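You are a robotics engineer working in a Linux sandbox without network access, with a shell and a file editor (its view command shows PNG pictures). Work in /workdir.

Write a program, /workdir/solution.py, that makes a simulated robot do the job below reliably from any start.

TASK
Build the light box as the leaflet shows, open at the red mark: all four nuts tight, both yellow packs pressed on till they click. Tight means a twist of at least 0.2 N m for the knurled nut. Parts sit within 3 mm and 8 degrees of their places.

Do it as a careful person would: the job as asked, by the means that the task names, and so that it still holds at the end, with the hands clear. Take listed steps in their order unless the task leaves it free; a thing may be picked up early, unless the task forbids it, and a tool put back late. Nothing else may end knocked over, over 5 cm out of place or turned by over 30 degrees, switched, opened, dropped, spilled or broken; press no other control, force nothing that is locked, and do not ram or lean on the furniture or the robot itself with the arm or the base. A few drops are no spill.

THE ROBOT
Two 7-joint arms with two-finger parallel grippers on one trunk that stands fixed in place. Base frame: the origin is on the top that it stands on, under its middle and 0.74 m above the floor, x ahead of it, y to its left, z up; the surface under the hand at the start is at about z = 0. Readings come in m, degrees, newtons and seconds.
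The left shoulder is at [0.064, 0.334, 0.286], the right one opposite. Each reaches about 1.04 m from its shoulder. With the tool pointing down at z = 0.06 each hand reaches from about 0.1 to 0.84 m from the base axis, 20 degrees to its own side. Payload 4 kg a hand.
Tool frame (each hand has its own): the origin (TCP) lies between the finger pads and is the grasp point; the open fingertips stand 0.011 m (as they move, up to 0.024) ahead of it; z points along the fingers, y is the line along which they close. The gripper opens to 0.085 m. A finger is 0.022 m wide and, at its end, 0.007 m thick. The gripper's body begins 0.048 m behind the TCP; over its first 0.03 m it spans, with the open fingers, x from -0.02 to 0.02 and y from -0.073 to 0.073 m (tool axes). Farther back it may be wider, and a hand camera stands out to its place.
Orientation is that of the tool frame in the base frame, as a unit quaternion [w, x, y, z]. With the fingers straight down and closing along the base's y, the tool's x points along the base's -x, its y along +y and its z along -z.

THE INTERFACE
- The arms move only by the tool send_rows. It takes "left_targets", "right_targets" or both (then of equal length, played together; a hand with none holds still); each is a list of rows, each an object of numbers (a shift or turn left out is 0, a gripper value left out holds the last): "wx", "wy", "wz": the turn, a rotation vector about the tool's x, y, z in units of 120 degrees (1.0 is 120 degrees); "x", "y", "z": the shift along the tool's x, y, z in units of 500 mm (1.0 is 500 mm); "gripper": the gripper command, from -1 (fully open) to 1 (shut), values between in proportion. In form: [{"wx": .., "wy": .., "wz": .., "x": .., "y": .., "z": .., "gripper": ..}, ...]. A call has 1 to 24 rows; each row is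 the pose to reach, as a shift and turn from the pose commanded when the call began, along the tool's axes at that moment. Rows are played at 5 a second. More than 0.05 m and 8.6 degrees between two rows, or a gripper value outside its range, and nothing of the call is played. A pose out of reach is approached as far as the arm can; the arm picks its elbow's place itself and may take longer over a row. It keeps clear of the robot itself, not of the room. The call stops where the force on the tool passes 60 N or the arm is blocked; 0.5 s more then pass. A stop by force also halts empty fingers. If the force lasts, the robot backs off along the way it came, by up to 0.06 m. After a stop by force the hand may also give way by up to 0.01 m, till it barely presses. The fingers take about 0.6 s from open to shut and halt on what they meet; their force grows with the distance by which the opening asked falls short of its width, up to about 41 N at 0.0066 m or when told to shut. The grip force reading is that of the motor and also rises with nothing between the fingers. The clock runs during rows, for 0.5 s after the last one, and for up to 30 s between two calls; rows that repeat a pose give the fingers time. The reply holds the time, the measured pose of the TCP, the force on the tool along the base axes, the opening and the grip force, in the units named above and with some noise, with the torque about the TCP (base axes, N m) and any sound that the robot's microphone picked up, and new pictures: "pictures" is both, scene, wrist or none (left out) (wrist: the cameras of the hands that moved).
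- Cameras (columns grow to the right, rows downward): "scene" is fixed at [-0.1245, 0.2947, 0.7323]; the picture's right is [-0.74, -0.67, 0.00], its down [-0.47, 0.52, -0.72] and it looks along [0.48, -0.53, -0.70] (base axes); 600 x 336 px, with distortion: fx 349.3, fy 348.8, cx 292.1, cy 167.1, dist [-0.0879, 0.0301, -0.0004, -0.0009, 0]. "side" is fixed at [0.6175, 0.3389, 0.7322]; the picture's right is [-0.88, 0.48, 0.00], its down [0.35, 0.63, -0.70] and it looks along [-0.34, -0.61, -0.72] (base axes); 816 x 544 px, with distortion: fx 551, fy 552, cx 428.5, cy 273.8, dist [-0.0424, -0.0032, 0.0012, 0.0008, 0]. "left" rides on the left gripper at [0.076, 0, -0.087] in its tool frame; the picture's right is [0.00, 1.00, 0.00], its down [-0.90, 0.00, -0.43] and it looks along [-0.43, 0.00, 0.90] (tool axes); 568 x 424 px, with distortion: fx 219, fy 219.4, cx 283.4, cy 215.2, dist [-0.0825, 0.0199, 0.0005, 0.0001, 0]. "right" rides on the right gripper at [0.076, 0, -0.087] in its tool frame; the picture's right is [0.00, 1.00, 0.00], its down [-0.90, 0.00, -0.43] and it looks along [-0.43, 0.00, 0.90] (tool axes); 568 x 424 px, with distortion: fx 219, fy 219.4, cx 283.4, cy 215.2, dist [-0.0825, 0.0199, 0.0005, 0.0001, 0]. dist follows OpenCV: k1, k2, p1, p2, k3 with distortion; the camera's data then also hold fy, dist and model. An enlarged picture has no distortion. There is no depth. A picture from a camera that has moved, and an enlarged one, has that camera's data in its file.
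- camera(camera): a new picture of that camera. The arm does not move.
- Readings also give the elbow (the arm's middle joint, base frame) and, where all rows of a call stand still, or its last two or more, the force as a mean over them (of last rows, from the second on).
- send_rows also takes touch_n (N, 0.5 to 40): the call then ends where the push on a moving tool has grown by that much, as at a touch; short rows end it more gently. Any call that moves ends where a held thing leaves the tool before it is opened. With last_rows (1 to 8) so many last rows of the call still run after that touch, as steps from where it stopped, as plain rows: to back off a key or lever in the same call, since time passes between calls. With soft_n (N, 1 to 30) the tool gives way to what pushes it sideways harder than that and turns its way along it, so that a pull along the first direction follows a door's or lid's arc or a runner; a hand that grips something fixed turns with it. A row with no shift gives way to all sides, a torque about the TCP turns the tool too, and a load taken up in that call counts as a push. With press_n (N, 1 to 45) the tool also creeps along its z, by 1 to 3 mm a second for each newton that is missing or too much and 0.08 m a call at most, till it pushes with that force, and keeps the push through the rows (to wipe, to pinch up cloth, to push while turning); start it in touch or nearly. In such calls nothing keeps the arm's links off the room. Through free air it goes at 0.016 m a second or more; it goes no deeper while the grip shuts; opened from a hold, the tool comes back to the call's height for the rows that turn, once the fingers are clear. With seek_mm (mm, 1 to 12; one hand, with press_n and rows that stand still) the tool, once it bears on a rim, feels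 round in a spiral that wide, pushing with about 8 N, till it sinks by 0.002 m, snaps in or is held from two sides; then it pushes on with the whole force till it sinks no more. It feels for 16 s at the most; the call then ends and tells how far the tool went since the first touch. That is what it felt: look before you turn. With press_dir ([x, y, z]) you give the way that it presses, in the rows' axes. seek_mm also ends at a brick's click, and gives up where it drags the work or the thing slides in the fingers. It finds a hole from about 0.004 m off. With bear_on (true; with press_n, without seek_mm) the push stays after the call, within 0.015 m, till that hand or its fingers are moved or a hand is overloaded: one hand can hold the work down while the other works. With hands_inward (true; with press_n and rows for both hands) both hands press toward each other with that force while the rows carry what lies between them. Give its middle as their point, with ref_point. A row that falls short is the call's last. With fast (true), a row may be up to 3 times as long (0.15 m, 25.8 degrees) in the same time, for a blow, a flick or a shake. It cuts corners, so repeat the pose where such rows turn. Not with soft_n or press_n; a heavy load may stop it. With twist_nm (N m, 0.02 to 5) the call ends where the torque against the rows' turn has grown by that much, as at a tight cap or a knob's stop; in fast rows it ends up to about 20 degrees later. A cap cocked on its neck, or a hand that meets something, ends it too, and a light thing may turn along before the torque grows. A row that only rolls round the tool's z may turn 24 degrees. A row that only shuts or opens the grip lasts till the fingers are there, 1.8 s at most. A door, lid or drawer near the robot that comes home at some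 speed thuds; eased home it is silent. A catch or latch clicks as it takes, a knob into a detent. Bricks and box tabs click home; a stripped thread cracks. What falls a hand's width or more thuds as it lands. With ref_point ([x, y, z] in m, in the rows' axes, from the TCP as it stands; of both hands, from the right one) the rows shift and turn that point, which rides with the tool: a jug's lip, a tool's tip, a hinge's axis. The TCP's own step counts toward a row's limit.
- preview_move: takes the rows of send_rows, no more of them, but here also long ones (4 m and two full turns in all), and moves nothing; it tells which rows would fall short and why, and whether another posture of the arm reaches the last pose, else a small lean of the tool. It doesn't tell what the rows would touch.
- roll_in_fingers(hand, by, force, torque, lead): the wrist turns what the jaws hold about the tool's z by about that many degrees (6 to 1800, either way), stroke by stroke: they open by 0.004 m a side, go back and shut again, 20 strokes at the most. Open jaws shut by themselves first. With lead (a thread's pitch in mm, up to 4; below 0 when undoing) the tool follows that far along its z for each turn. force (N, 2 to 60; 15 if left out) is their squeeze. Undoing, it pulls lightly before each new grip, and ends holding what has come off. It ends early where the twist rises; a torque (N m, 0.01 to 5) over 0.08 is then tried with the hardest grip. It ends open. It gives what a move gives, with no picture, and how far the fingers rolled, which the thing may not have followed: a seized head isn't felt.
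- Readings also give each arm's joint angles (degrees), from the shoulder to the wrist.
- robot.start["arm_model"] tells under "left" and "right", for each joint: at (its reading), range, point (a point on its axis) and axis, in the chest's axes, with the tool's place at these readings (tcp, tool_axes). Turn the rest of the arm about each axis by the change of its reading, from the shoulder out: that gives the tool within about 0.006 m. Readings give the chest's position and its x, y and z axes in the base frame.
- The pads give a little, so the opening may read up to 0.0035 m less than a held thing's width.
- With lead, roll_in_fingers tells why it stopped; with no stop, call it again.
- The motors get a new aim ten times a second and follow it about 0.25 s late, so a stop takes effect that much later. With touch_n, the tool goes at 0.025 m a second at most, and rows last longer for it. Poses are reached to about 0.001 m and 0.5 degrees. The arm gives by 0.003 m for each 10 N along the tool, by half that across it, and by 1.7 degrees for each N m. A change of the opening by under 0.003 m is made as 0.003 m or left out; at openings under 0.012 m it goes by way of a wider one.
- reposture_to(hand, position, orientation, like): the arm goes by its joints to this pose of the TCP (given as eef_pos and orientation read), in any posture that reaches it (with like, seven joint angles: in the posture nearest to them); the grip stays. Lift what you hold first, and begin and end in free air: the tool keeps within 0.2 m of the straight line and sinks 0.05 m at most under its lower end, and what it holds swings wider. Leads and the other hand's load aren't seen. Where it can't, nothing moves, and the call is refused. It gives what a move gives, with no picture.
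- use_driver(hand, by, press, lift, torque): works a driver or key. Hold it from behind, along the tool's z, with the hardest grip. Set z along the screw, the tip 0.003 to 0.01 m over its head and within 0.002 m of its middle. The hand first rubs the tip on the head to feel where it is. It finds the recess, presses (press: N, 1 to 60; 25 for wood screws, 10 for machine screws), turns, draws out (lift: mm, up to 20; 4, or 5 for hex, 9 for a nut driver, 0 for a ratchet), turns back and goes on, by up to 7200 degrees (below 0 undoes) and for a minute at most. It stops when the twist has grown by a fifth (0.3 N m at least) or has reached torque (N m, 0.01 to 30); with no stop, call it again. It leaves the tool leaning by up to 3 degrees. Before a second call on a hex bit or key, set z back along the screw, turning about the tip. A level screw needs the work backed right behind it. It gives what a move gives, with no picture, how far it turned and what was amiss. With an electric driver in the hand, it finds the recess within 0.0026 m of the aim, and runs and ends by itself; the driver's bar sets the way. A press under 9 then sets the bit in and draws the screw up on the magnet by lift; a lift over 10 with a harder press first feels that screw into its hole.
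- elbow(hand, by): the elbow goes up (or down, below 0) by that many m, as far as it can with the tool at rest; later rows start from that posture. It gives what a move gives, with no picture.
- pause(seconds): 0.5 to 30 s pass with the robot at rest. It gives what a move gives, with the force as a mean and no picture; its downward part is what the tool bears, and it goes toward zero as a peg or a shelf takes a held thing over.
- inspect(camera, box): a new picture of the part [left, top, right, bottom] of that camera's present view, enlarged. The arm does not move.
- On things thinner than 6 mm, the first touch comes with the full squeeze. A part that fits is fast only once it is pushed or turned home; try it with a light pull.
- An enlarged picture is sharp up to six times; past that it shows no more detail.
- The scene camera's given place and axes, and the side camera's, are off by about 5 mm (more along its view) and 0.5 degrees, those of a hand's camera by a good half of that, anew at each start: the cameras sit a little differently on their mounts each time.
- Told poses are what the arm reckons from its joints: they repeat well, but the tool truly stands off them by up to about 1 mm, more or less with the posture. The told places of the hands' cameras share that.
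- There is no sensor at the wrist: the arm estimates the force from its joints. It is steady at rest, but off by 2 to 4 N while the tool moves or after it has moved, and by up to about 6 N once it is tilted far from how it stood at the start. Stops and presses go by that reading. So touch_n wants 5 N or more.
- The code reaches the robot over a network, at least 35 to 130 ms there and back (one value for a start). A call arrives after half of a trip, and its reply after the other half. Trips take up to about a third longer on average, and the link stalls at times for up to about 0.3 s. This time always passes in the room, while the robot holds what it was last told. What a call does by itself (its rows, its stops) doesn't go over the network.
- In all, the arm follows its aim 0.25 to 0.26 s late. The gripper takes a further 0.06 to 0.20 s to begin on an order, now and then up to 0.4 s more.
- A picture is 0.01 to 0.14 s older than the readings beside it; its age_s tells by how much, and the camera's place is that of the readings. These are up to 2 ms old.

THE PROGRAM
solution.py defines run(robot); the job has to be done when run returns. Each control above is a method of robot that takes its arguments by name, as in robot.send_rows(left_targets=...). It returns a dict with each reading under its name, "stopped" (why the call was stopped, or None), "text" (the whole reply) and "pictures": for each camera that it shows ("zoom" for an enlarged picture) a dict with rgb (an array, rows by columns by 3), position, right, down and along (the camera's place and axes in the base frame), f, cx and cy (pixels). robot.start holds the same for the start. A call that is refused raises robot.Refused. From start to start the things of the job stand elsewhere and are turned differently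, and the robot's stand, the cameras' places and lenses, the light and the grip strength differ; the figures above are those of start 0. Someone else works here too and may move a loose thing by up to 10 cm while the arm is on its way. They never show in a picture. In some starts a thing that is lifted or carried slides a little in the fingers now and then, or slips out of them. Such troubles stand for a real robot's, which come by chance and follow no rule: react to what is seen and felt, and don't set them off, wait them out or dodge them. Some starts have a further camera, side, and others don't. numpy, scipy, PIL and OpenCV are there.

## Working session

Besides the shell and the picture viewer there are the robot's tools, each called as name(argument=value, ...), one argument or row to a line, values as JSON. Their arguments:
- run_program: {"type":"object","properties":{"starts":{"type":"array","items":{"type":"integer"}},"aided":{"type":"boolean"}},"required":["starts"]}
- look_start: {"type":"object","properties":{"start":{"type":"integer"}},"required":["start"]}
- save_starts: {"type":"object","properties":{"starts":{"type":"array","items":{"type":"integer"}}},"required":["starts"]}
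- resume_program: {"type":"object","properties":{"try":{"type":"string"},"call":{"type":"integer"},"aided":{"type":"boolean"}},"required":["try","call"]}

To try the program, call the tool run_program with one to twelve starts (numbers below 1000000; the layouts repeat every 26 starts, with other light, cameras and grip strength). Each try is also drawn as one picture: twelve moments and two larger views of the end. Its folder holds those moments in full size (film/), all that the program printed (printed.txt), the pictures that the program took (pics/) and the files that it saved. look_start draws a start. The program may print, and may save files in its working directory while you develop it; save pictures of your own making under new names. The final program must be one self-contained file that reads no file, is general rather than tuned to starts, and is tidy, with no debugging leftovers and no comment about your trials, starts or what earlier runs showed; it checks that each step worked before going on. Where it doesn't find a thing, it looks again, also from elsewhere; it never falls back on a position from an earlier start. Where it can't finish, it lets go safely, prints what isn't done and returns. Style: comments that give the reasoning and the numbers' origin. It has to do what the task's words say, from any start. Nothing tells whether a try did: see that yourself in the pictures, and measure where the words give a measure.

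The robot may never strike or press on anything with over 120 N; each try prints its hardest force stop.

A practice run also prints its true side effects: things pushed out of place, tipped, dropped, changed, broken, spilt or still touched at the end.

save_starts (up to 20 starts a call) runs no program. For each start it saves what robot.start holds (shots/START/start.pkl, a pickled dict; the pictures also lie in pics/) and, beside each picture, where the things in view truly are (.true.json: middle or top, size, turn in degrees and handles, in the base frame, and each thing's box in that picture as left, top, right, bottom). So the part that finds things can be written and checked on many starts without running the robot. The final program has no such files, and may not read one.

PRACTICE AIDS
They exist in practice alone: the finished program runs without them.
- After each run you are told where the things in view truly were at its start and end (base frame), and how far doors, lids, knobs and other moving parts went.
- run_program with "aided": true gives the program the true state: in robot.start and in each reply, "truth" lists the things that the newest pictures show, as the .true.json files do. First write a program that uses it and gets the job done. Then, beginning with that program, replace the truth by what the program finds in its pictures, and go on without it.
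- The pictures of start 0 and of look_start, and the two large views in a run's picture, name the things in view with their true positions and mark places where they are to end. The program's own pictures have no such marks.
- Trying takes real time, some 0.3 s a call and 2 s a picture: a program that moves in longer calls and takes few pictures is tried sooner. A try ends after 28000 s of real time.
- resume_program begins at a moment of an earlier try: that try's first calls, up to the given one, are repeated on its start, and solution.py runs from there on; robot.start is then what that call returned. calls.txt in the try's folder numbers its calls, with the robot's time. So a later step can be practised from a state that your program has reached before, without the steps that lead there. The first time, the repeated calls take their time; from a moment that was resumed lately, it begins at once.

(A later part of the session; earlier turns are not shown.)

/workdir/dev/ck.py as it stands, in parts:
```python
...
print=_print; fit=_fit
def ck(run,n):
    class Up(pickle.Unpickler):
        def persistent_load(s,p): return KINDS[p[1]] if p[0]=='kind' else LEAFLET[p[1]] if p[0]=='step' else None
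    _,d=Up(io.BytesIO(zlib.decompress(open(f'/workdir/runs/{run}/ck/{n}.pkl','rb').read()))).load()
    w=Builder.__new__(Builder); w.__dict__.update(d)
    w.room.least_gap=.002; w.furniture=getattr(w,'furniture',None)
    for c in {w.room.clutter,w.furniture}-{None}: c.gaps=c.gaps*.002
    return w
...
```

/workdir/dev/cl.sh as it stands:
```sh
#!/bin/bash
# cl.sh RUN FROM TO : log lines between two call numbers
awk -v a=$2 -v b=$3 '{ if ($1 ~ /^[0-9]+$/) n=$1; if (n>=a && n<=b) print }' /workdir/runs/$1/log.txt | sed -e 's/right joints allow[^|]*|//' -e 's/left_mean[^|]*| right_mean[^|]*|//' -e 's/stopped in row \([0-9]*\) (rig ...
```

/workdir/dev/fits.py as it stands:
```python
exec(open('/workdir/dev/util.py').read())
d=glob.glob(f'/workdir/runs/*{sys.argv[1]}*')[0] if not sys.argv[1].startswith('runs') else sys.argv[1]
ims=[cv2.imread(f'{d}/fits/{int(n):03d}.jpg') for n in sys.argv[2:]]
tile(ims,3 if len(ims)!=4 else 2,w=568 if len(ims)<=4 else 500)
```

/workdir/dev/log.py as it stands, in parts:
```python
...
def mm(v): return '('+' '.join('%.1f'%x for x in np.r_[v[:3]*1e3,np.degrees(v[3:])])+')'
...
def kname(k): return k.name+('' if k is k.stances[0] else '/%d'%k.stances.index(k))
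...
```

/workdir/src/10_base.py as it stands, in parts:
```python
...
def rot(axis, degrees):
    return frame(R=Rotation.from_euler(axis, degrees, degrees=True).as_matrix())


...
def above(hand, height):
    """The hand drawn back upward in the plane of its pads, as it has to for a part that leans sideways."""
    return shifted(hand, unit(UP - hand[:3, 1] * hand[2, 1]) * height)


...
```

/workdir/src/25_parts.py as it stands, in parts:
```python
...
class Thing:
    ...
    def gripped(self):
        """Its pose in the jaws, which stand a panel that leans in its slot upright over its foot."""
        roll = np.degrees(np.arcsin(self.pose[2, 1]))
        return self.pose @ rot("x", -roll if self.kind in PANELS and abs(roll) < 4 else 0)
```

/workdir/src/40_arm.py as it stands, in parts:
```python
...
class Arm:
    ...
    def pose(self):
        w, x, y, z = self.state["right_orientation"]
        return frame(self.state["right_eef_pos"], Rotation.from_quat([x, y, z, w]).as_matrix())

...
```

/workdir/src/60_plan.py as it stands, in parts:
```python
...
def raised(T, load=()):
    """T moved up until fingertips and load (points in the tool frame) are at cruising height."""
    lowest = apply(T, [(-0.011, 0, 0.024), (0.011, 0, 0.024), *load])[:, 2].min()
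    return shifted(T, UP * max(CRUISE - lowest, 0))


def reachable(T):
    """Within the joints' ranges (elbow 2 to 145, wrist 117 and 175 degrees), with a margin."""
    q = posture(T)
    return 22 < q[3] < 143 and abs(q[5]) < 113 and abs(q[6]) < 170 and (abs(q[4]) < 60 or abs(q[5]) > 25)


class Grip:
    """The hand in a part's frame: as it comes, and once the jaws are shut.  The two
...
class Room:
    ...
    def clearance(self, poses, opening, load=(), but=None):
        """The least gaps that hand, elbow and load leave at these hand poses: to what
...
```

```bash
cd /workdir && ls runs | tail -12; for s in 19 21; do echo == $s; cut -c1-130 runs/032_start$s/ev.txt | head -120; done
```

```text
031_start11
031_start14
031_start15
031_start5
031_start7
031_start8
032_start16
032_start17
032_start18
032_start19
032_start20
032_start21
== 19
40 puck: INJECTED box (426.7 -44.4 195.5)
   odd sample puck tilt 37 [0.236, 0.014, 0.034]
   exam 6 puck q 0.96 (236.4 13.4 35.0) tilt 37 TRUE-EST (-0.4 0.6 -1.0) tilt 37
98 post: INJECTED rise (414.9 -264.8 192.0)
   odd grooved post tilt 77 [0.357, -0.215, 0.025]
   exam 18 post/1 q 0.86 (357.0 -215.6 26.2) tilt 14 TRUE-EST (-0.0 0.6 -1.2) tilt 77
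   exam 25 post q 0.84 (137.6 40.3 54.9) tilt 0 TRUE-EST (0.4 0.7 0.1) tilt 0
396 rail: INJECTED rise (249.1 198.0 69.3)
   odd top rail tilt 15 [0.253, 0.203, 0.019]
   exam 89 rail q 0.99 (253.6 202.3 19.7) tilt 15 TRUE-EST (-0.6 0.7 -0.7) tilt 15
452 rail: the part slipped out of the jaws
   odd top rail tilt 166 [0.355, 0.122, 0.019]
   exam 101 rail q 0.97 (354.9 121.7 18.8) tilt 14 TRUE-EST (0.1 0.3 0.2) tilt 166
512 light bar: INJECTED rise (221.5 -11.6 46.8)
   odd light bar tilt 13 [0.22, -0.012, 0.023]
   odd top rail tilt 180 [0.434, 0.052, 0.128]
   exam 113 light bar q 0.96 (220.5 -12.6 20.7) tilt 14 TRUE-EST (-0.5 0.6 2.3) tilt 13
596 nut: INJECTED box (376.4 43.6 196.3)
   odd top rail tilt 180 [0.434, 0.052, 0.128]
   exam 132 nut/2 q 0.95 (455.4 23.4 23.4) tilt 1 
632 nut: INJECTED rise (241.3 -212.6 156.8)
   odd top rail tilt 180 [0.434, 0.052, 0.128]
   odd knurled nut tilt 90 [0.125, -0.093, 0.013]
   exam 137 nut q 0.82 (199.3 -205.1 8.9) tilt 1 TRUE-EST (-0.3 0.1 -0.9) tilt 0
   exam 140 nut/2 q 0.96 (455.2 23.8 23.3) tilt 1 
   exam 143 nut/1 q 0.69 (125.1 -93.6 11.2) tilt 1 TRUE-EST (-0.1 0.6 1.8) tilt 90
678 nut: the jaws didn't close on the nut
   odd top rail tilt 180 [0.434, 0.052, 0.128]
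   odd knurled nut tilt 90 [0.125, -0.094, 0.013]
   exam 148 nut/1 q 0.69 (125.3 -93.9 13.0) tilt 0 TRUE-EST (-0.3 -0.1 -0.0) tilt 90
709 nut: the jaws didn't close on the nut
   odd top rail tilt 180 [0.434, 0.052, 0.128]
   odd knurled nut tilt 90 [0.12, -0.097, 0.013]
   exam 153 nut/1 q 0.76 (119.9 -97.4 11.7) tilt 1 TRUE-EST (0.1 0.4 1.3) tilt 90
   exam 158 nut/2 q 0.22 (171.3 -129.2 15.4) tilt 13 TRUE-EST (0.7 1.2 -4.4) tilt 44
755 nut: the nut isn't where it was set down
   odd top rail tilt 180 [0.434, 0.052, 0.128]
   odd knurled nut tilt 44 [0.172, -0.128, 0.011]
   exam 161 nut/2 q 0.20 (171.6 -129.5 14.0) tilt 15 TRUE-EST (0.4 1.5 -3.0) tilt 44
   exam 164 nut q 0.00 (368.9 57.9 145.9) tilt 10 
   exam 167 nut q 0.10 (438.0 428.7 141.2) tilt 7 
   exam 170 nut q 0.38 (369.6 -221.0 155.1) tilt 6 
   exam 173 nut/1 q 0.40 (311.8 -197.5 16.9) tilt 16 
   exam 176 nut/1 q 0.48 (258.7 -330.3 171.4) tilt 14 
880 nut: no nut is in sight that the hand can get at
   odd top rail tilt 180 [0.433, 0.052, 0.128]
   odd knurled nut tilt 44 [0.172, -0.128, 0.011]
   exam 197 nut q 0.20 (171.6 -129.9 13.0) tilt 13 TRUE-EST (0.4 1.9 -2.0) tilt 44
   exam 200 nut q 0.01 (473.9 -138.0 145.7) tilt 12 
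   exam 203 nut/1 q 0.42 (307.5 -196.3 11.5) tilt 3 
   exam 206 nut/1 q 0.34 (308.9 -196.3 9.3) tilt 1 
   exam 209 nut/1 q 0.38 (259.3 -329.8 164.6) tilt 15 
   exam 212 nut q 0.38 (363.9 -219.0 148.0) tilt 12 
932 nut: no nut is in sight that the hand can get at
   odd top rail tilt 180 [0.433, 0.052, 0.128]
   odd knurled nut tilt 44 [0.172, -0.128, 0.011]
   exam 215 nut/2 q 0.91 (454.5 23.7 23.3) tilt 1 
   exam 218 nut/2 q 0.19 (171.7 -129.7 16.6) tilt 11 TRUE-EST (0.3 1.7 -5.6) tilt 44
   exam 221 nut q 0.00 (476.1 -134.5 141.3) tilt 7 
   exam 224 nut/1 q 0.43 (328.1 -197.5 28.3) tilt 21 
   exam 227 nut/1 q 0.39 (357.6 -226.3 152.1) tilt 13 
   exam 230 nut/1 q 0.06 (547.7 -157.2 34.3) tilt 3 
983 nut: no nut is in sight that the hand can get at
   odd top rail tilt 180 [0.433, 0.052, 0.128]
   odd knurled nut tilt 44 [0.172, -0.128, 0.011]
   exam 233 nut/2 q 0.20 (171.2 -129.1 15.1) tilt 14 TRUE-EST (0.8 1.1 -4.1) tilt 44
   exam 236 nut q 0.00 (475.1 -133.5 143.4) tilt 13 
   exam 239 nut/1 q 0.41 (311.0 -197.8 17.8) tilt 20 
   exam 242 nut/2 q 0.05 (442.9 355.6 122.6) tilt 19 
   exam 245 nut/1 q 0.38 (309.8 -247.3 174.4) tilt 3 
   exam 248 nut/1 q 0.43 (260.2 -331.5 166.2) tilt 14 
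1033 nut: no nut is in sight that the hand can get at
   odd top rail tilt 180 [0.433, 0.052, 0.128]
   odd knurled nut tilt 44 [0.172, -0.128, 0.011]
   exam 251 nut/2 q 0.22 (171.5 -129.1 16.6) tilt 13 TRUE-EST (0.5 1.1 -5.6) tilt 44
   exam 254 nut q 0.00 (474.2 -134.8 145.9) tilt 18 
   exam 257 nut/1 q 0.34 (311.3 -197.2 16.2) tilt 17 
   exam 260 nut/1 q 0.56 (365.5 -223.6 143.8) tilt 16 
   exam 263 nut/1 q 0.43 (312.2 -219.7 9.6) tilt 9 
   exam 266 nut/1 q 0.48 (363.8 -244.9 161.2) tilt 21 
1086 nut: no nut is in sight that the hand can get at
   odd top rail tilt 180 [0.433, 0.052, 0.128]
   odd knurled nut tilt 44 [0.172, -0.128, 0.011]
   exam 269 nut/2 q 0.19 (171.5 -129.0 15.3) tilt 15 TRUE-EST (0.5 1.0 -4.3) tilt 44
   exam 272 nut q 0.00 (474.1 -133.6 145.0) tilt 10 
   exam 275 nut/1 q 0.38 (309.0 -196.2 8.6) tilt 1 
   exam 278 nut q 0.38 (369.1 -223.5 152.4) tilt 12 
   exam 281 nut/1 q 0.25 (433.6 427.5 144.4) tilt 0 
   exam 284 nut/1 q 0.33 (309.0 -196.4 9.3) tilt 1 
1137 nut: no nut is in sight that the hand can get at
   odd top rail tilt 180 [0.433, 0.052, 0.128]
   odd knurled nut tilt 44 [0.172, -0.128, 0.011]
   exam 287 nut q 0.05 (437.8 351.8 135.1) tilt 37 
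   exam 290 nut/2 q 0.20 (171.4 -129.1 14.9) tilt 13 TRUE-EST (0.6 1.1 -3.9) tilt 44
   exam 293 nut q 0.01 (473.4 -137.7 146.2) tilt 9 
   exam 296 nut q 0.38 (366.9 -221.8 154.9) tilt 13 
   exam 299 nut/1 q 0.44 (262.1 -331.3 170.7) tilt 18 
   exam 302 nut/1 q 0.41 (311.6 -198.1 18.0) tilt 19 
1188 nut: no nut is in sight that the hand can get at
   odd top rail tilt 180 [0.433, 0.052, 0.128]
   odd knurled nut tilt 44 [0.172, -0.128, 0.011]
   exam 305 nut/2 q 0.90 (454.4 23.4 23.7) tilt 1 
   exam 308 nut/2 q 0.21 (172.0 -129.5 15.7) tilt 9 TRUE-EST (0.0 1.5 -4.7) tilt 44
   exam 311 nut q 0.00 (476.8 -133.9 143.5) tilt 21 
   exam 314 nut/1 q 0.39 (311.2 -197.8 17.6) tilt 20 
   exam 317 nut/1 q 0.00 (547.0 -155.9 -1.3) tilt 13 
   exam 320 nut/1 q 0.30 (262.8 -316.8 160.2) tilt 10 
1239 nut: no nut is in sight that the hand can get at
== 21
40 puck: INJECTED box (434.2 -176.3 196.0)
   odd sample puck tilt 15 [0.459, -0.313, 0.018]
   exam 6 puck q 0.89 (459.0 -313.8 17.7) tilt 15 TRUE-EST (0.0 0.8 0.3) tilt 15
60 puck: the hand can't get at the puck
   odd sample puck tilt 15 [0.459, -0.313, 0.018]
74 puck: the hand can't get at the puck
   odd sample puck tilt 15 [0.459, -0.313, 0.018]
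100 puck: the part slipped out of the jaws
   odd sample puck tilt 30 [0.519, -0.131, 0.023]
   exam 11 puck q 0.83 (519.7 -131.9 22.4) tilt 30 TRUE-EST (-0.7 0.9 0.6) tilt 30
159 post: INJECTED box (352.5 -82.8 195.2)
   odd grooved post tilt 90 [0.354, -0.005, 0.012]
   exam 23 post/1 q 0.90 (354.5 -5.9 11.6) tilt 0 TRUE-EST (-0.5 0.9 0.4) tilt 90
254 post: no post is in sight that the hand can get at
   odd grooved post tilt 90 [0.354, -0.005, 0.012]
268 post: no post is in sight that the hand can get at
   odd grooved post tilt 90 [0.354, -0.005, 0.012]
282 post: no post is in sight that the hand can get at
   odd grooved post tilt 90 [0.354, -0.005, 0.012]
304 post: the fingers met something at the post
   odd grooved post tilt 90 [0.354, -0.005, 0.012]
   exam 49 post/1 q 0.91 (354.6 -6.1 11.6) tilt 0 TRUE-EST (-0.6 1.1 0.4) tilt 90
333 post: the fingers met something at the post
   odd grooved post tilt 90 [0.354, -0.005, 0.012]
   exam 54 post/1 q 0.90 (354.4 -5.9 11.7) tilt 0 TRUE-EST (-0.4 0.9 0.3) tilt 90
383 post: the part slipped out of the jaws
   odd grooved post tilt 90 [0.168, 0.51, -0.728]
   exam 61 post/1 q 0.20 (538.2 -112.4 43.7) tilt 19 
   exam 64 post/1 q 0.00 (222.0 -113.8 12.5) tilt 3 
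   exam 67 post/1 q 0.24 (171.6 49.8 15.4) tilt 10 TRUE-EST (2.4 28.2 -7.4) tilt 0
   exam 70 post/1 q 0.36 (548.1 -112.8 21.3) tilt 12 
   exam 73 post q 0.25 (391.4 240.2 74.0) tilt 3 
427 post: no post is in sight that the hand can get at
   odd grooved post tilt 90 [0.168, 0.51, -0.728]
   exam 76 post/1 q 0.29 (170.8 28.5 12.9) tilt 8 
   exam 79 post/1 q 0.22 (538.5 -109.2 43.7) tilt 19 
   exam 82 post/1 q 0.00 (222.0 -207.7 7.7) tilt 7 
   exam 85 post/1 q 0.00 (256.2 -150.9 24.9) tilt 27 TRUE-EST (-35.2 -9.1 -4.9) tilt 0
465 post: no post is in sight that the hand can get at
```

```bash
cd /workdir && dev/cl.sh 032_start21 283 384 200 | grep -v PLAN | cut -c1-190 | tail -70; python dev/fits.py runs/032_start21 23 24 25
```

```text
ODD {'name': 'grooved post', 'centre': [0.354, -0.005, 0.012], 'size': [0.024, 0.024, 0.11], 'yaw': 163.0, 'tilt': 90, 'foot_top_z': [0.0, 0.024]}
HUNT post/1 q 0.88 (356.8 -6.0 13.1) tilt 9; post/1 q 0.67 (177.8 16.6 23.3) tilt 12; post/1 q 0.53 (221.7 -112.5 22.1) tilt 17; post q 0.53 (388.5 250.7 68.6) tilt 2; post/1 q 0.48 (547.9 -
320 repo 0  t 727.8 p 434.9 -61.0 224.9 F [-1.0, -2.0, 2.6] w 38.4 0.1  
322 repo 0  t 730.2 p 239.7 51.8 225.1 F [0.1, -2.4, 0.4] w 38.4 0.0  
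324 repo 0  t 733.6 p 217.7 -101.7 225.1 F [0.2, 0.5, 0.7] w 38.4 0.0  
EXAMINE [49, 50, 51] post/1 q 0.88 (356.8 -6.0 13.1) tilt 9 -> post/1 q 0.91 (354.6 -6.1 11.6) tilt 0 TRUE-EST (-0.6 1.1 0.4) tilt 90
SURVEY base [433.5 -184.7 0.0 -87.2°] wall -0.594 mount (-1.5 3.5 -7.5 -0.3 0.0 0.0) backdrop[491.4 70.3 5.1 100.4°] diffuser[453.2 63.2 5.1 101.0°] diffuser[412.6 55.8 5.1 100.3°] rail[316.
CHECKPOINT 325 STEP 4 post
RELAY post/1 post 14 False
TAKE post/1 [354.6 -6.1 -0.4 -97.8°] lean -0 at (25.0 0.0 26.4) turn 0 -15
326 send 1 grip -0.05 t 752.8 p 218.1 -101.7 225.0 F [0.3, 0.6, 0.7] w 44.5 0.1  
327 repo 0  t 758.1 p 350.9 -30.7 218.9 F [-3.1, -0.5, 3.1] w 44.5 0.1  
  FIT 52 measure pic 328 q 0.91 n 187 (-0.8 -0.1 0.0 0.0 -0.0 0.0)
329 send 1  t 759.1 p 351.4 -30.0 219.0 F [-2.9, -0.6, 2.4] w 44.5 0.1  
330 send 8 touch_n=12 t 765.3 p 351.4 -29.7 77.9 F [-1.0, -0.7, 3.8] w 44.5 0.1  
  FIT 53 measure pic 331 q 0.84 n 265 (-0.1 -0.2 0.0 0.0 0.0 -0.0)
332 send 3 touch_n=8 t 767.1 p 350.6 -30.3 52.3 F [-1.7, -1.6, 1.4] w 44.5 0.0  
333 send 7 touch_n=8 t 769.1 p 351.2 -29.7 33.9 F [-0.2, 1.2, 2.8] w 44.5 0.0 TOUCH 7  
PRINT post: the fingers met something at the post
334 repo 0  t 770.1 p 351.2 -29.6 33.9 F [-0.3, 1.5, 2.3] w 44.5 0.0  
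335 send 13  t 773.2 p 350.5 -29.8 219.3 F [-2.4, 1.3, 0.3] w 44.5 0.1  
336 repo 0  t 782.7 p 475.8 -444.1 350.3 F [-0.8, 0.2, 1.8] w 44.5 0.1  
338 repo 0  t 785.3 p 474.9 -173.1 349.6 F [-0.8, -1.5, 1.4] w 44.5 0.1  
340 repo 0  t 787.4 p 445.0 66.6 349.6 F [-1.1, -1.5, 2.2] w 44.5 0.0  
342 repo 0  t 789.5 p 244.5 65.4 350.7 F [0.8, -0.1, 2.6] w 44.5 0.0  
344 repo 0  t 791.6 p 244.6 -174.1 350.1 F [-1.1, 1.2, 3.7] w 44.5 0.0  
346 repo 0  t 796.0 p 245.0 -444.2 350.0 F [-0.6, 1.2, 2.2] w 44.5 0.0  
ODD {'name': 'grooved post', 'centre': [0.354, -0.005, 0.012], 'size': [0.024, 0.024, 0.11], 'yaw': 163.0, 'tilt': 90, 'foot_top_z': [0.0, 0.024]}
HUNT post/1 q 0.93 (355.6 -6.0 11.6) tilt 3; post/1 q 0.67 (179.3 30.5 19.9) tilt 17; post/1 q 0.61 (222.4 -121.3 23.0) tilt 16; post q 0.50 (390.6 245.1 62.9) tilt 10; post q 0.48 (636.4 20
349 repo 0  t 822.5 p 434.2 -60.3 224.8 F [0.0, -1.3, 3.7] w 44.5 0.0  
351 repo 0  t 824.8 p 238.3 51.4 225.1 F [-0.8, -0.9, 4.8] w 44.5 0.0  
353 repo 0  t 828.2 p 216.9 -101.9 225.0 F [0.2, 0.5, 1.8] w 44.5 0.0  
EXAMINE [54, 55, 56] post/1 q 0.93 (355.6 -6.0 11.6) tilt 3 -> post/1 q 0.90 (354.4 -5.9 11.7) tilt 0 TRUE-EST (-0.4 0.9 0.3) tilt 90
SURVEY base [433.6 -184.5 0.0 -87.2°] wall -0.594 mount (-1.5 3.5 -7.5 -0.3 0.0 0.0) backdrop[491.4 70.3 5.1 100.4°] diffuser[453.2 63.2 5.1 101.0°] diffuser[412.6 55.8 5.1 100.3°] rail[316.
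CHECKPOINT 354 STEP 4 post
RELAY post/1 post 14 False
TAKE post/1 [354.4 -5.9 -0.3 -97.8°] lean 12 at (21.7 -0.0 28.2) turn 180 180
355 send 1 grip 0.11 t 842.6 p 217.0 -101.6 225.0 F [0.1, 0.6, 1.8] w 38.4 0.1  
356 repo 0  t 848.2 p 351.1 -27.2 220.9 F [-1.6, -1.3, 1.6] w 38.4 0.1  
  FIT 57 measure pic 357 q 0.96 n 132 (0.1 0.3 -0.0 0.0 0.0 -0.1)
358 send 1  t 849.2 p 351.0 -27.2 220.9 F [-1.7, -1.3, 1.6] w 38.4 0.2  
359 send 8 touch_n=12 t 855.4 p 352.0 -27.6 79.5 F [-1.3, 1.1, 3.2] w 38.4 0.1  
  FIT 58 measure pic 360 q 0.99 n 132 (-0.1 -0.6 0.0 -0.0 -0.0 0.0)
361 send 3 touch_n=8 t 857.1 p 351.1 -27.8 54.3 F [1.2, 0.8, 2.7] w 38.4 0.1  
362 send 7 touch_n=8 t 859.3 p 352.2 -27.5 29.5 F [-0.7, -0.9, 9.4] w 38.4 0.1  
363 send 1 grip 1.00 t 860.4 p 349.8 -26.5 30.7 F [-4.4, 0.7, 10.1] w 24.1 37.1  
364 send 4  t 861.8 p 351.1 -27.6 58.2 F [-2.0, -2.4, 0.2] w 24.1 36.5  
365 send 12  t 864.8 p 351.0 -27.7 226.8 F [-1.0, -0.5, -1.5] w 24.1 36.7  
366 repo 0  t 867.2 p 132.0 -139.9 226.2 F [-0.8, 1.1, 0.0] w 24.1 37.1  
367 send 9 touch_n=12 t 874.3 p 132.6 -139.6 62.2 F [-2.2, -0.8, 2.3] w 24.1 36.7  
368 send 19 touch_n=6 t 878.7 p 132.1 -140.1 30.4 F [-0.1, 0.9, 1.1] w 24.1 36.7 TOUCH 19 
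369 send 1 grip 0.11 t 879.6 p 132.1 -140.2 30.4 F [-0.2, 0.8, 1.3] w 38.4 0.1  
370 send 4  t 881.0 p 132.8 -140.0 61.0 F [-1.3, -1.4, 0.7] w 38.4 0.1  
371 send 11  t 883.8 p 132.0 -140.2 220.6 F [-2.0, -2.4, 1.1] w 38.4 0.1  
RELAY post/1 post/1 24 True
TAKE post/1 [140.0 -120.0 0.0 69.1°] lean 36 at (34.4 0.0 28.3) turn 0 -15
372 send 1 grip -0.18 t 886.0 p 132.0 -140.2 220.2 F [-2.5, -2.4, 1.6] w 50.4 0.1  
373 repo 0  t 887.9 p 154.8 -89.4 221.0 F [-2.2, -1.1, 1.1] w 50.4 0.0  
  FIT 59 measure pic 374 q 0.88 n 265 (-0.1 -0.2 0.0 0.0 0.0 -0.4)
375 send 1  t 889.0 p 154.7 -89.6 221.2 F [-2.2, -1.0, 0.7] w 50.4 0.0  
376 send 8 touch_n=12 t 895.2 p 154.9 -89.8 79.9 F [-2.8, 0.3, 2.4] w 50.4 0.1  
  FIT 60 measure pic 377 q 0.96 n 265 (-0.1 0.3 0.0 0.0 0.0 0.0)
378 send 3 touch_n=8 t 897.0 p 154.9 -89.3 54.9 F [-4.6, -0.6, 2.4] w 50.4 0.1  
379 send 7 touch_n=8 t 899.0 p 154.5 -89.3 28.5 F [-3.2, -0.9, 2.5] w 50.4 0.1  
380 send 1 grip 1.00 t 900.6 p 154.5 -89.2 28.6 F [-3.5, -0.8, 2.5] w 24.1 36.4  
381 send 4  t 902.0 p 154.5 -89.4 58.5 F [-2.2, -0.1, -0.2] w 24.1 36.9  
382 send 12  t 905.0 p 154.7 -89.6 224.2 F [-2.9, -0.4, -1.2] w 24.1 36.4  
383 repo 0  t 913.3 p 96.9 115.1 282.8 F [-1.9, 0.4, -0.5] w 0.0 30.1 stopped (right hand): the held thing left the tool; the commanded pose is now the measured heard: thud, thud
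PRINT post: the part slipped out of the jaws
384 repo 0  t 914.2 p 97.0 115.2 282.8 F [-1.6, 0.7, -0.6] w 0.0 30.0  heard: thud, thud, thud
```

View /workdir/view/s1.png

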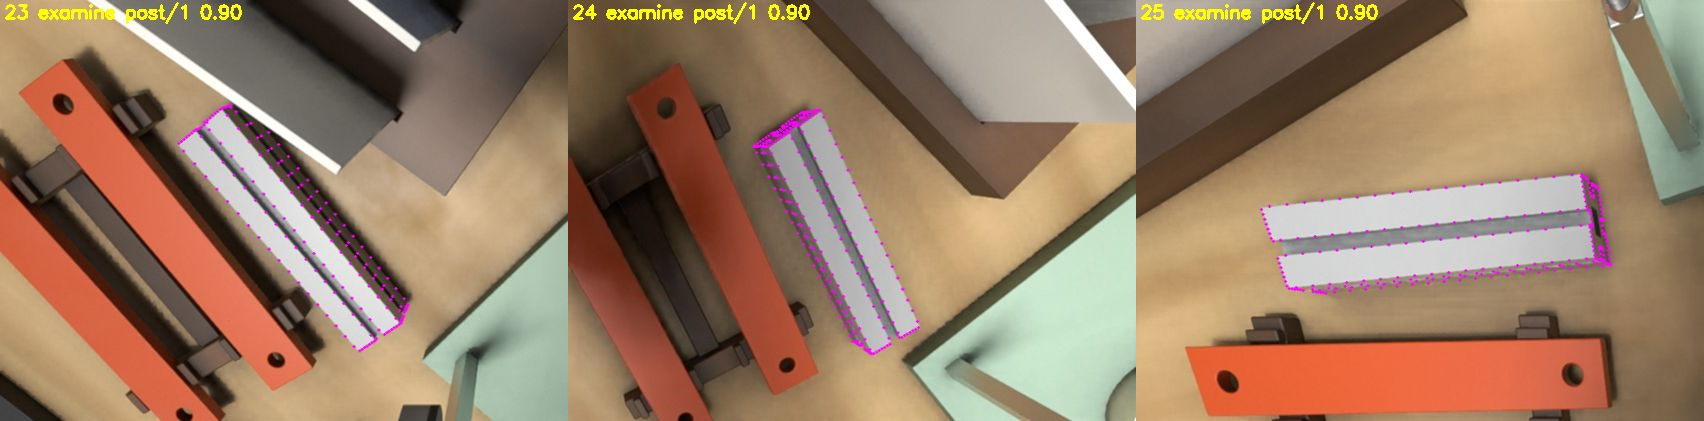

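```bash
cd /workdir && cat dev/ck.py dev/t_tip.py dev/t_exam.py dev/ed.py; dev/cl.sh 032_start19 655 756 170 | grep -v "PLAN\|repo\|HUNT\|ODD\|SURVEY\|FIT" | head -60; ls runs/032_start1[6-9]/ck runs/032_start2[01]/ck runs/032_start{19,20}/*.pkl | tr '\n' ' ' | cut -c1-1500
```

```text
exec(open('/workdir/dev/util.py').read()); exec(src()); exec(open('/workdir/dev/log.py').read().replace("def say(*a): open('log.txt','a').write(","def say(*a): sys.stdout.write("))
print=_print; fit=_fit
def ck(run,n):
    class Up(pickle.Unpickler):
        def persistent_load(s,p): return KINDS[p[1]] if p[0]=='kind' else LEAFLET[p[1]] if p[0]=='step' else None
    _,d=Up(io.BytesIO(zlib.decompress(open(f'/workdir/runs/{run}/ck/{n}.pkl','rb').read()))).load()
    w=Builder.__new__(Builder); w.__dict__.update(d)
    w.room.least_gap=.002; w.furniture=getattr(w,'furniture',None)
    for c in {w.room.clutter,w.furniture}-{None}: c.gaps=c.gaps*.002
    return w
def heights(w):
    h=(w.room.clutter.gaps<=0).sum(2); im=cv2.applyColorMap(np.uint8(h*4),cv2.COLORMAP_TURBO); im[h==0]=0
    return cv2.resize(im[::-1,::-1],None,fx=3,fy=3,interpolation=0)
def views_of(f):
    d,op=pickle.load(open(f,'rb')); vs=[]
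    for x in d:
        v=View.__new__(View); v.__dict__.update(x); v.rgb=np.float32(v.rgb); v._slopes={}; v.blockers=[(finger_shape(op if isinstance(op,float) else op[0]),x['hand'])]; vs.append(v)
    return vs,op
def exam(f):
    vs,(op,wood,kn,pose,bodies,truth)=views_of(f)
    return vs,wood,Thing(KINDS[kn],pose),[(KINDS[k].shape,T) for k,T in bodies],truth
exec(open('/workdir/dev/ck.py').read())
say=lambda *a:None
rng=np.random.default_rng(int(sys.argv[1]))
runs=sorted(glob.glob('runs/025_*'))
def fake(w):
    def take(thing,grip): w.room.loose.remove(thing); w.held=thing; w.nt+=1
    def set_down(T,st): w.held.kind,w.held.pose=st,T; w.room.loose.append(w.held)
    w.take,w.set_down,w.nt=take,set_down,0; w.examine=lambda t:t
for name in sys.argv[2:]:
    k=KINDS[name]; out=[]; t0=time.time()
    for run in runs:
        run=run[5:]; n=sorted(int(f[:-4]) for f in os.listdir(f'runs/{run}/ck'))
        ix=[i for i,s in enumerate(LEAFLET) if s.kind is k.stances[0]][0]
        if ix>=len(n): continue
        w=ck(run,n[ix]); room=w.room; room.bumps=[]
        c=[t for t in room.loose if t.kind is k.stances[0]]
        if not c: continue
        old=c[rng.integers(len(c))]; room.loose=[t for t in room.loose if t.kind is not old.kind]
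        for _ in range(500):
            T=flat(*(old.pose[:2,3]+rng.normal(0,.04,2)),0,rng.uniform(0,360))
            P=apply(T,np.c_[np.vstack([k.outline,k.outline*.5]),[.004]*2*len(k.outline)])
            if all(s.distance(apply(inv(S),P)).min()>.002 for sh,S in room.bodies() for s in sh.solids) and room.clutter.distance(P).min()>0 and P[:,1].min()>room.wall: break
        t=Thing(k,T); room.loose.append(t); fake(w)
        ok=w.stand_up(t); out.append(f'{run[9:]}:{w.nt}{"" if ok else "FAIL"}')
        if not ok:
            k2=t.kind; sp=room.free_spots(k2,t.middle); sb=room.free_spots(k2.before,t.middle)
            near=sorted((round(1e3*apart(o.pose,t.pose)),kname(o.kind)) for o in room.loose+[Thing(BASE,room.base)] if o is not t)[:2]
            out.append(f'[{kname(k2)} {short(t.pose)} wall {room.wall:.2f} {near} spots {len(sp)} {len(sb)} move %.1f besttip %.1f]\n'%(room.plan(t,sp,k2)[0],min([room.plan(Thing(k2,T),sb,k2.before)[0] for T in sp]+[99])))
    print(name,*out,'%.0fs'%(time.time()-t0),flush=True)
exec(open('/workdir/dev/ck.py').read())
def shrink(v,pxmm,p):
    k=min(1,pxmm/(v.focal[0]/np.linalg.norm(v.pose[:3,3]-p)*MM)); v=copy(v)
    size=np.int32(np.rint(v.size*k)); kk=size/v.size
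    v.rgb=cv2.resize(v.rgb,tuple(size.tolist()),interpolation=cv2.INTER_AREA); v.focal=v.focal*kk; v.centre=(v.centre+.5)*kk-.5; v.size=size; v._slopes={}
    return v
if __name__=='__main__':
  for f in sys.argv[1:]:
    vs,wood,g,others,truth=exam(f'runs/{f}.pkl'); out=[]
    for pxmm in (99,3,2):
        v2=[shrink(v,pxmm,g.middle) for v in vs]
        feet=np.unique(np.maximum(g.pose[2,3]+np.array([-.01,0,.01]),0))
        gs=[g]+[t for st in g.kind.stances for t in sorted([t for foot in feet for t in sightings(v2,wood,st,foot,others,1)],key=lambda t:-t.quality)[:3]]
        r=[rated(v2,wood,t,askew(t.kind,7*MM,10),others) for t in gs]
        b={}
        for t in sorted(r,key=lambda t:-t.quality): b.setdefault(kname(t.kind),t.quality)
        out.append(' '.join('%s %.2f'%x for x in b.items()))
    print(f[9:],'%.1f'%(vs[0].focal[0]/np.linalg.norm(vs[0].pose[:3,3]-g.middle)*MM),*out,sep=' | ',flush=True)
def sub(p,a,b):
    p='/workdir/'+p; s=open(p).read(); assert s.count(a)==1,(p,a,s.count(a)); open(p,'w').write(s.replace(a,b))
def between(p,a,b,new):
    p='/workdir/'+p; s=open(p).read(); assert s.count(a)==1,(p,a,s.count(a)); i=s.index(a); j=s.index(b,i) if b else len(s); open(p,'w').write(s[:i]+new+s[j:])
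EXAMINE [137, 138, 139] nut q 0.95 (199.2 -204.2 8.2) tilt 7 -> nut q 0.82 (199.3 -205.1 8.9) tilt 1 TRUE-EST (-0.3 0.1 -0.9) tilt 0
EXAMINE [140, 141, 142] nut q 0.95 (456.3 25.3 17.7) tilt 3 -> nut/2 q 0.96 (455.2 23.8 23.3) tilt 1
EXAMINE [143, 144, 145] nut/1 q 0.85 (127.7 -90.0 13.1) tilt 6 -> nut/1 q 0.69 (125.1 -93.6 11.2) tilt 1 TRUE-EST (-0.1 0.6 1.8) tilt 90
CHECKPOINT 668 STEP 12 nut
RELAY nut/2 nut/1 14 False
RELAY nut/2 nut/2 24 False
RELAY nut/2 nut/1 40 False
TAKE nut/1 [125.1 -93.8 -1.8 54.3°] lean 42 at (10.6 0.0 34.5) turn 0 -15
669 send 1 grip -0.20 t 1611.8 p 201.7 -72.6 224.5 F [-2.3, 1.1, 0.5] w 50.7 0.1  
672 send 1  t 1621.1 p 132.6 -86.6 220.7 F [-0.6, 0.5, 1.3] w 50.7 0.2  
673 send 8 touch_n=12 t 1627.4 p 132.5 -86.4 79.0 F [0.7, 0.1, 3.3] w 50.7 0.0  
675 send 3 touch_n=8 t 1629.2 p 131.2 -88.0 54.4 F [-0.6, 0.8, 1.3] w 50.7 0.1  
676 send 6 touch_n=8 t 1631.0 p 130.9 -88.4 33.1 F [-0.6, 1.5, 3.1] w 50.7 0.0  
677 send 1 grip 1.00 t 1632.7 p 131.0 -88.4 33.0 F [-0.9, 1.6, 3.2] w 28.8 36.6  
678 send 1 grip -0.20 t 1634.0 p 131.0 -88.4 33.0 F [-0.9, 1.6, 3.1] w 51.3 0.1  
PRINT nut: the jaws didn't close on the nut
680 send 13  t 1638.1 p 131.3 -88.2 220.0 F [-0.2, -0.9, 2.3] w 51.3 0.0  
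698 send 4  t 1682.2 p 200.7 -75.5 224.2 F [-0.2, 2.1, -1.2] w 51.3 0.0  
EXAMINE [148, 149, 150] nut/1 q 0.90 (126.8 -93.3 13.8) tilt 2 -> nut/1 q 0.69 (125.3 -93.9 13.0) tilt 0 TRUE-EST (-0.3 -0.1 -0.0) tilt 90
CHECKPOINT 699 STEP 12 nut
RELAY nut/2 nut/1 14 False
RELAY nut/2 nut/2 24 False
RELAY nut/2 nut/1 40 False
TAKE nut/1 [125.3 -93.9 0.0 55.6°] lean 30 at (7.9 0.0 35.6) turn 0 -30
700 send 1 grip -0.46 t 1713.4 p 200.5 -75.1 224.2 F [-0.1, 2.1, -1.2] w 62.4 0.2  
703 send 1  t 1723.2 p 132.7 -90.3 221.3 F [-0.4, 0.5, 0.8] w 62.4 0.2  
704 send 7 touch_n=12 t 1729.3 p 132.3 -91.0 82.3 F [0.1, 0.6, 0.4] w 62.4 0.1  
706 send 3 touch_n=8 t 1731.2 p 132.5 -91.4 57.5 F [-0.9, -0.3, 1.2] w 62.4 0.1  
707 send 6 touch_n=8 t 1733.0 p 132.9 -90.9 35.4 F [0.0, -0.6, 3.1] w 62.4 0.1  
708 send 1 grip 1.00 t 1734.7 p 132.9 -90.9 35.7 F [-0.7, -0.4, 2.3] w 15.9 37.1  
709 send 1 grip -0.46 t 1736.1 p 132.9 -90.9 35.6 F [-0.7, -0.5, 1.6] w 62.1 0.1  
PRINT nut: the jaws didn't close on the nut
711 send 13  t 1740.2 p 132.7 -91.2 221.8 F [1.0, -0.5, -0.1] w 62.1 0.2  
731 send 4  t 1797.0 p 194.9 -79.3 224.3 F [-1.9, 0.5, 0.1] w 62.1 0.0  
EXAMINE [153, 154, 155] nut/1 q 0.84 (121.0 -98.2 12.0) tilt 7 -> nut/1 q 0.76 (119.9 -97.4 11.7) tilt 1 TRUE-EST (0.1 0.4 1.3) tilt 90
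CHECKPOINT 732 STEP 12 nut
RELAY nut/2 nut/1 14 False
RELAY nut/2 nut/2 24 False
RELAY nut/2 nut/1 40 False
TAKE nut/1 [120.0 -97.7 -1.3 115.2°] lean 12 at (0.0 -3.4 35.4) turn -90 -105
733 send 1 grip 0.16 t 1828.3 p 194.5 -78.8 224.2 F [-1.7, 0.5, 0.1] w 35.1 0.1  
736 send 1  t 1839.3 p 122.3 -95.2 220.2 F [-1.3, 0.1, 0.3] w 35.1 0.1  
737 send 8 touch_n=12 t 1845.5 p 122.6 -96.0 80.3 F [-2.6, 0.0, 1.2] w 35.1 0.1  
739 send 3 touch_n=8 t 1847.4 p 122.9 -96.6 55.5 F [0.0, 0.2, 2.5] w 35.1 0.0  
740 send 6 touch_n=8 t 1849.3 p 122.7 -96.2 34.0 F [-0.5, 0.5, 0.6] w 35.1 0.1  
741 send 1 grip 1.00 t 1850.5 p 122.6 -96.3 33.9 F [-0.1, 0.3, 1.1] w 16.5 37.3  
742 send 4  t 1852.0 p 122.7 -95.4 64.7 F [-1.2, 0.6, -1.4] w 16.5 36.7  
743 send 12  t 1855.0 p 123.0 -95.7 231.0 F [-1.2, 0.8, -0.2] w 15.9 36.8  
745 send 9 touch_n=12 t 1869.9 p 195.7 -100.0 49.1 F [-0.9, -0.2, 1.6] w 15.9 37.0  
746 send 16 touch_n=6 t 1874.1 p 179.6 -115.7 27.7 F [0.7, 1.8, 2.7] w 15.9 36.9 TOUCH 16 
747 send 1 grip 0.34 t 1875.1 p 178.8 -116.3 29.7 F [-1.6, -0.6, 5.8] w 26.7 0.0  
748 send 3  t 1876.3 p 194.9 -99.9 49.1 F [-0.1, 0.5, 0.9] w 27.6 0.1  
749 send 11  t 1879.2 p 194.9 -100.1 213.0 F [-0.8, 1.3, -0.1] w 27.6 0.0  
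RELAY nut nut 14 True
EXAMINE [158, 159, 160] nut q 0.76 (180.0 -120.0 8.0) tilt 0 -> nut/2 q 0.22 (171.3 -129.2 15.4) tilt 13 TRUE-EST (0.7 1.2 -4.4) tilt 44
PRINT nut: the nut isn't where it was set down
runs/032_start19/exam101.pkl runs/032_start19/exam113.pkl runs/032_start19/exam132.pkl runs/032_start19/exam137.pkl runs/032_start19/exam140.pkl runs/032_start19/exam143.pkl runs/032_start19/exam148.pkl runs/032_start19/exam153.pkl runs/032_start19/exam158.pkl runs/032_start19/exam161.pkl runs/032_start19/exam164.pkl runs/032_start19/exam167.pkl runs/032_start19/exam170.pkl runs/032_start19/exam173.pkl runs/032_start19/exam176.pkl runs/032_start19/exam18.pkl runs/032_start19/exam197.pkl runs/032_start19/exam200.pkl runs/032_start19/exam203.pkl runs/032_start19/exam206.pkl runs/032_start19/exam209.pkl runs/032_start19/exam212.pkl runs/032_start19/exam215.pkl runs/032_start19/exam218.pkl runs/032_start19/exam221.pkl runs/032_start19/exam224.pkl runs/032_start19/exam227.pkl runs/032_start19/exam230.pkl runs/032_start19/exam233.pkl runs/032_start19/exam236.pkl runs/032_start19/exam239.pkl runs/032_start19/exam242.pkl runs/032_start19/exam245.pkl runs/032_start19/exam248.pkl runs/032_start19/exam25.pkl runs/032_start19/exam251.pkl runs/032_start19/exam254.pkl runs/032_start19/exam257.pkl runs/032_start19/exam260.pkl runs/032_start19/exam263.pkl runs/032_start19/exam266.pkl runs/032_start19/exam269.pkl runs/032_start19/exam272.pkl runs/032_start19/exam275.pkl runs/032_start19/exam278.pkl runs/032_start19/exam281.pkl runs/032_start19/exam284.pkl runs/032_start19/exam287.pkl runs/032_start19/exam290.pkl runs/032_start19/exam293.pkl runs/032_start19/exam296.pkl runs/032_start19/exam29
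```

```bash
cd /workdir && for s in 16 17 18 20; do echo == $s; grep -v "odd" runs/032_start$s/ev.txt | cut -c1-110 | head -14; ls runs/032_start$s/ck | sort -n | tr '\n' ' '; done
```

```text
== 16
40 puck: INJECTED rise (554.9 -352.2 52.5)
   exam 6 puck q 0.75 (556.8 -360.5 13.0) tilt 0 TRUE-EST (0.2 0.5 -1.0) tilt 0
101 post: INJECTED box (347.5 70.1 194.7)
   exam 18 post/1 q 0.86 (420.4 -159.0 19.9) tilt 8 TRUE-EST (-0.4 0.0 0.1) tilt 82
205 post: the fingers met something at the post
   exam 44 post/1 q 0.83 (420.3 -159.0 20.1) tilt 8 TRUE-EST (-0.3 -0.0 -0.1) tilt 82
234 post: the fingers met something at the post
   exam 49 post/1 q 0.86 (420.2 -159.2 19.5) tilt 8 TRUE-EST (-0.2 0.2 0.5) tilt 82
264 post: the fingers met something at the post
   exam 54 post/1 q 0.83 (420.4 -159.2 19.5) tilt 8 TRUE-EST (-0.4 0.2 0.5) tilt 82
293 post: the fingers met something at the post
   exam 59 post/1 q 0.89 (420.1 -159.2 20.1) tilt 8 TRUE-EST (-0.1 0.2 -0.1) tilt 82
   exam 66 post q 0.88 (219.7 -200.0 55.5) tilt 0 TRUE-EST (0.3 0.0 -0.5) tilt 180
379 post: the part slipped out of the jaws
25.pkl 40.pkl 61.pkl 85.pkl 101.pkl 122.pkl 147.pkl 172.pkl 197.pkl 226.pkl 256.pkl 285.pkl 315.pkl 408.pkl 454.pkl == 17
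41 puck: INJECTED box (435.6 -50.8 194.5)
   exam 6 puck q 0.74 (343.3 -115.4 20.2) tilt 22 TRUE-EST (-0.3 -0.6 -0.2) tilt 158
100 post: INJECTED rise (487.0 -280.8 112.9)
   exam 18 post/1 q 0.87 (523.7 -229.4 12.4) tilt 0 TRUE-EST (-0.7 -0.6 -0.4) tilt 90
129 post: the fingers met something at the post
   exam 23 post/1 q 0.89 (523.7 -229.4 12.3) tilt 0 TRUE-EST (-0.7 -0.6 -0.3) tilt 90
158 post: the fingers met something at the post
   exam 28 post/1 q 0.84 (523.6 -229.4 12.1) tilt 0 TRUE-EST (-0.6 -0.6 -0.1) tilt 90
188 post: the fingers met something at the post
   exam 33 post/1 q 0.85 (523.6 -229.2 12.5) tilt 1 TRUE-EST (-0.6 -0.8 -0.5) tilt 90
217 post: the fingers met something at the post
   exam 38 post/1 q 0.81 (523.6 -229.4 12.7) tilt 0 TRUE-EST (-0.6 -0.6 -0.7) tilt 90
247 post: the fingers met something at the post
   exam 43 post/1 q 0.84 (523.6 -229.5 13.0) tilt 1 TRUE-EST (-0.6 -0.5 -1.0) tilt 90
25.pkl 41.pkl 62.pkl 85.pkl 100.pkl 121.pkl 150.pkl 180.pkl 209.pkl 239.pkl 269.pkl 298.pkl == 18
39 puck: INJECTED rise (411.3 -355.7 145.3)
   exam 6 puck q 0.85 (386.8 -355.0 12.9) tilt 0 TRUE-EST (0.2 0.0 -0.9) tilt 0
97 post: INJECTED rise (511.1 -261.5 145.8)
   exam 18 post/1 q 0.56 (534.9 -203.4 11.8) tilt 4 TRUE-EST (-3.9 -0.6 5.2) tilt 90
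   exam 21 post q 0.00 (361.9 70.9 67.8) tilt 1 
   exam 24 post q 0.21 (238.4 -22.2 55.3) tilt 4 TRUE-EST (-0.4 -7.8 -35.3) tilt 0
   exam 27 post/1 q 0.16 (216.1 -8.6 17.3) tilt 8 TRUE-EST (21.9 -21.4 2.7) tilt 0
   exam 30 post q 0.34 (392.4 396.2 60.7) tilt 6 
   exam 33 post q 0.40 (588.7 18.8 68.9) tilt 18 
223 post: no post is in sight that the hand can get at
   exam 57 post/1 q 0.96 (530.7 -204.0 16.6) tilt 38 TRUE-EST (0.3 0.0 0.4) tilt 90
243 post: no post is in sight that the hand can get at
258 post: no post is in sight that the hand can get at
272 post: no post is in sight that the hand can get at
24.pkl 39.pkl 60.pkl 83.pkl 97.pkl 148.pkl 173.pkl 198.pkl 223.pkl 243.pkl 258.pkl 272.pkl 287.pkl 302.pkl 316.pkl 331.pkl == 20
39 puck: INJECTED rise (463.3 -528.3 168.6)
   exam 6 puck q 0.82 (388.1 -570.1 12.4) tilt 0 TRUE-EST (-0.1 0.1 -0.4) tilt 0
95 post: INJECTED rise (407.1 -414.5 80.5)
   exam 17 post/1 q 0.36 (168.4 48.8 13.5) tilt 8 
   exam 20 post/1 q 0.40 (191.9 -46.6 34.3) tilt 12 
   exam 23 post q 0.44 (389.8 -390.4 63.2) tilt 30 TRUE-EST (5.2 -0.6 4.8) tilt 35
   exam 26 post/1 q 0.33 (231.2 -150.1 23.3) tilt 13 TRUE-EST (-1.2 -29.9 -3.3) tilt 0
   exam 29 post q 0.29 (352.3 306.7 63.7) tilt 2 
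214 post: no post is in sight that the hand can get at
   exam 53 post/1 q 0.32 (534.7 -89.8 24.2) tilt 27 
   exam 56 post q 0.52 (386.6 -387.7 62.7) tilt 30 TRUE-EST (6.4 -2.3 4.3) tilt 37
   exam 59 post/1 q 0.34 (169.9 -26.4 23.0) tilt 7 TRUE-EST (1.1 26.4 -15.0) tilt 0
   exam 62 post/1 q 0.34 (229.4 -144.3 33.3) tilt 11 TRUE-EST (0.6 -35.7 -13.3) tilt 0
   exam 65 post/1 q 0.38 (592.6 330.8 14.4) tilt 7 
24.pkl 39.pkl 57.pkl 80.pkl 95.pkl 139.pkl 164.pkl 189.pkl 214.pkl 264.pkl 315.pkl 367.pkl 416.pkl 467.pkl 517.pkl 568.pkl 
```

```bash
cd /workdir && cat > dev/t_why.py <<'E'
exec(open('/workdir/dev/ck.py').read())
say=lambda *a:None
w=ck(sys.argv[1],int(sys.argv[2])); room=w.room; room.bumps=[]
for t in room.loose:
    if t.kind.before is not t.kind or t.pose[2,2]<.98:
        print(kname(t.kind),mm(t.middle),np.round(t.pose[:3,:3],2).tolist())
        k=t.kind
        for where in k.grips:
            row=[]
            for lean in (-36,-18,0,18,36):
                g=Grip(k,lean,*where); r=[]
                for turn in range(0,360,max(k.symmetry,180)):
                    low=t.gripped@rot('z',turn)@g.coming; high=raised(low,g.load)
                    way=[above(low,z) for z in np.arange(0,high[2,3]-low[2,3]+.02,.02)]
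                    gap,d=room.clearance(way,g.opening,(),but=t)
                    r.append('%d%d %.0f/%.0f'%(g.fits,reachable(low) and reachable(high),gap*1e3,d*1e3))
                row.append(','.join(r))
            print(where,*row,sep=' | ')
E
python dev/t_why.py 032_start18 243; python dev/t_why.py 032_start21 197 2>/dev/null || ls runs/032_start21/ck | sort -n | tr '\n' ' '; python dev/fits.py runs/032_start18 57 58 59
```

```text
post/1 (530.7 -204.0 16.6) [[-0.05, -0.79, 0.61], [1.0, -0.04, 0.03], [0.0, 0.61, 0.79]]
(np.float64(25.0), 0) | 11 6/-93,10 12/-138 | 10 16/-108,10 16/-126 | 10 15/-128,10 15/-100 | 10 16/-134,10 16/-60 | 10 13/-134,11 -25/-46
(np.float64(-25.0), 180) | 10 13/-134,11 -25/-59 | 10 16/-134,10 16/-95 | 10 15/-120,10 15/-120 | 10 16/-100,10 16/-130 | 11 6/-81,10 12/-138
(0, 90) | 00 -13/-128,01 25/-57 | 00 23/-116,01 27/-83 | 00 24/-110,00 22/-114 | 00 27/-54,00 -16/-120 | 01 25/-16,00 -54/-128
(0, 270) | 01 25/-57,00 -13/-128 | 01 27/-83,00 23/-116 | 00 22/-114,00 24/-110 | 00 -16/-120,00 27/-54 | 00 -54/-128,01 25/-16
24.pkl 40.pkl 60.pkl 74.pkl 88.pkl 120.pkl 143.pkl 159.pkl 179.pkl 204.pkl 229.pkl 254.pkl 268.pkl 282.pkl 296.pkl 325.pkl 354.pkl 427.pkl 465.pkl 
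```

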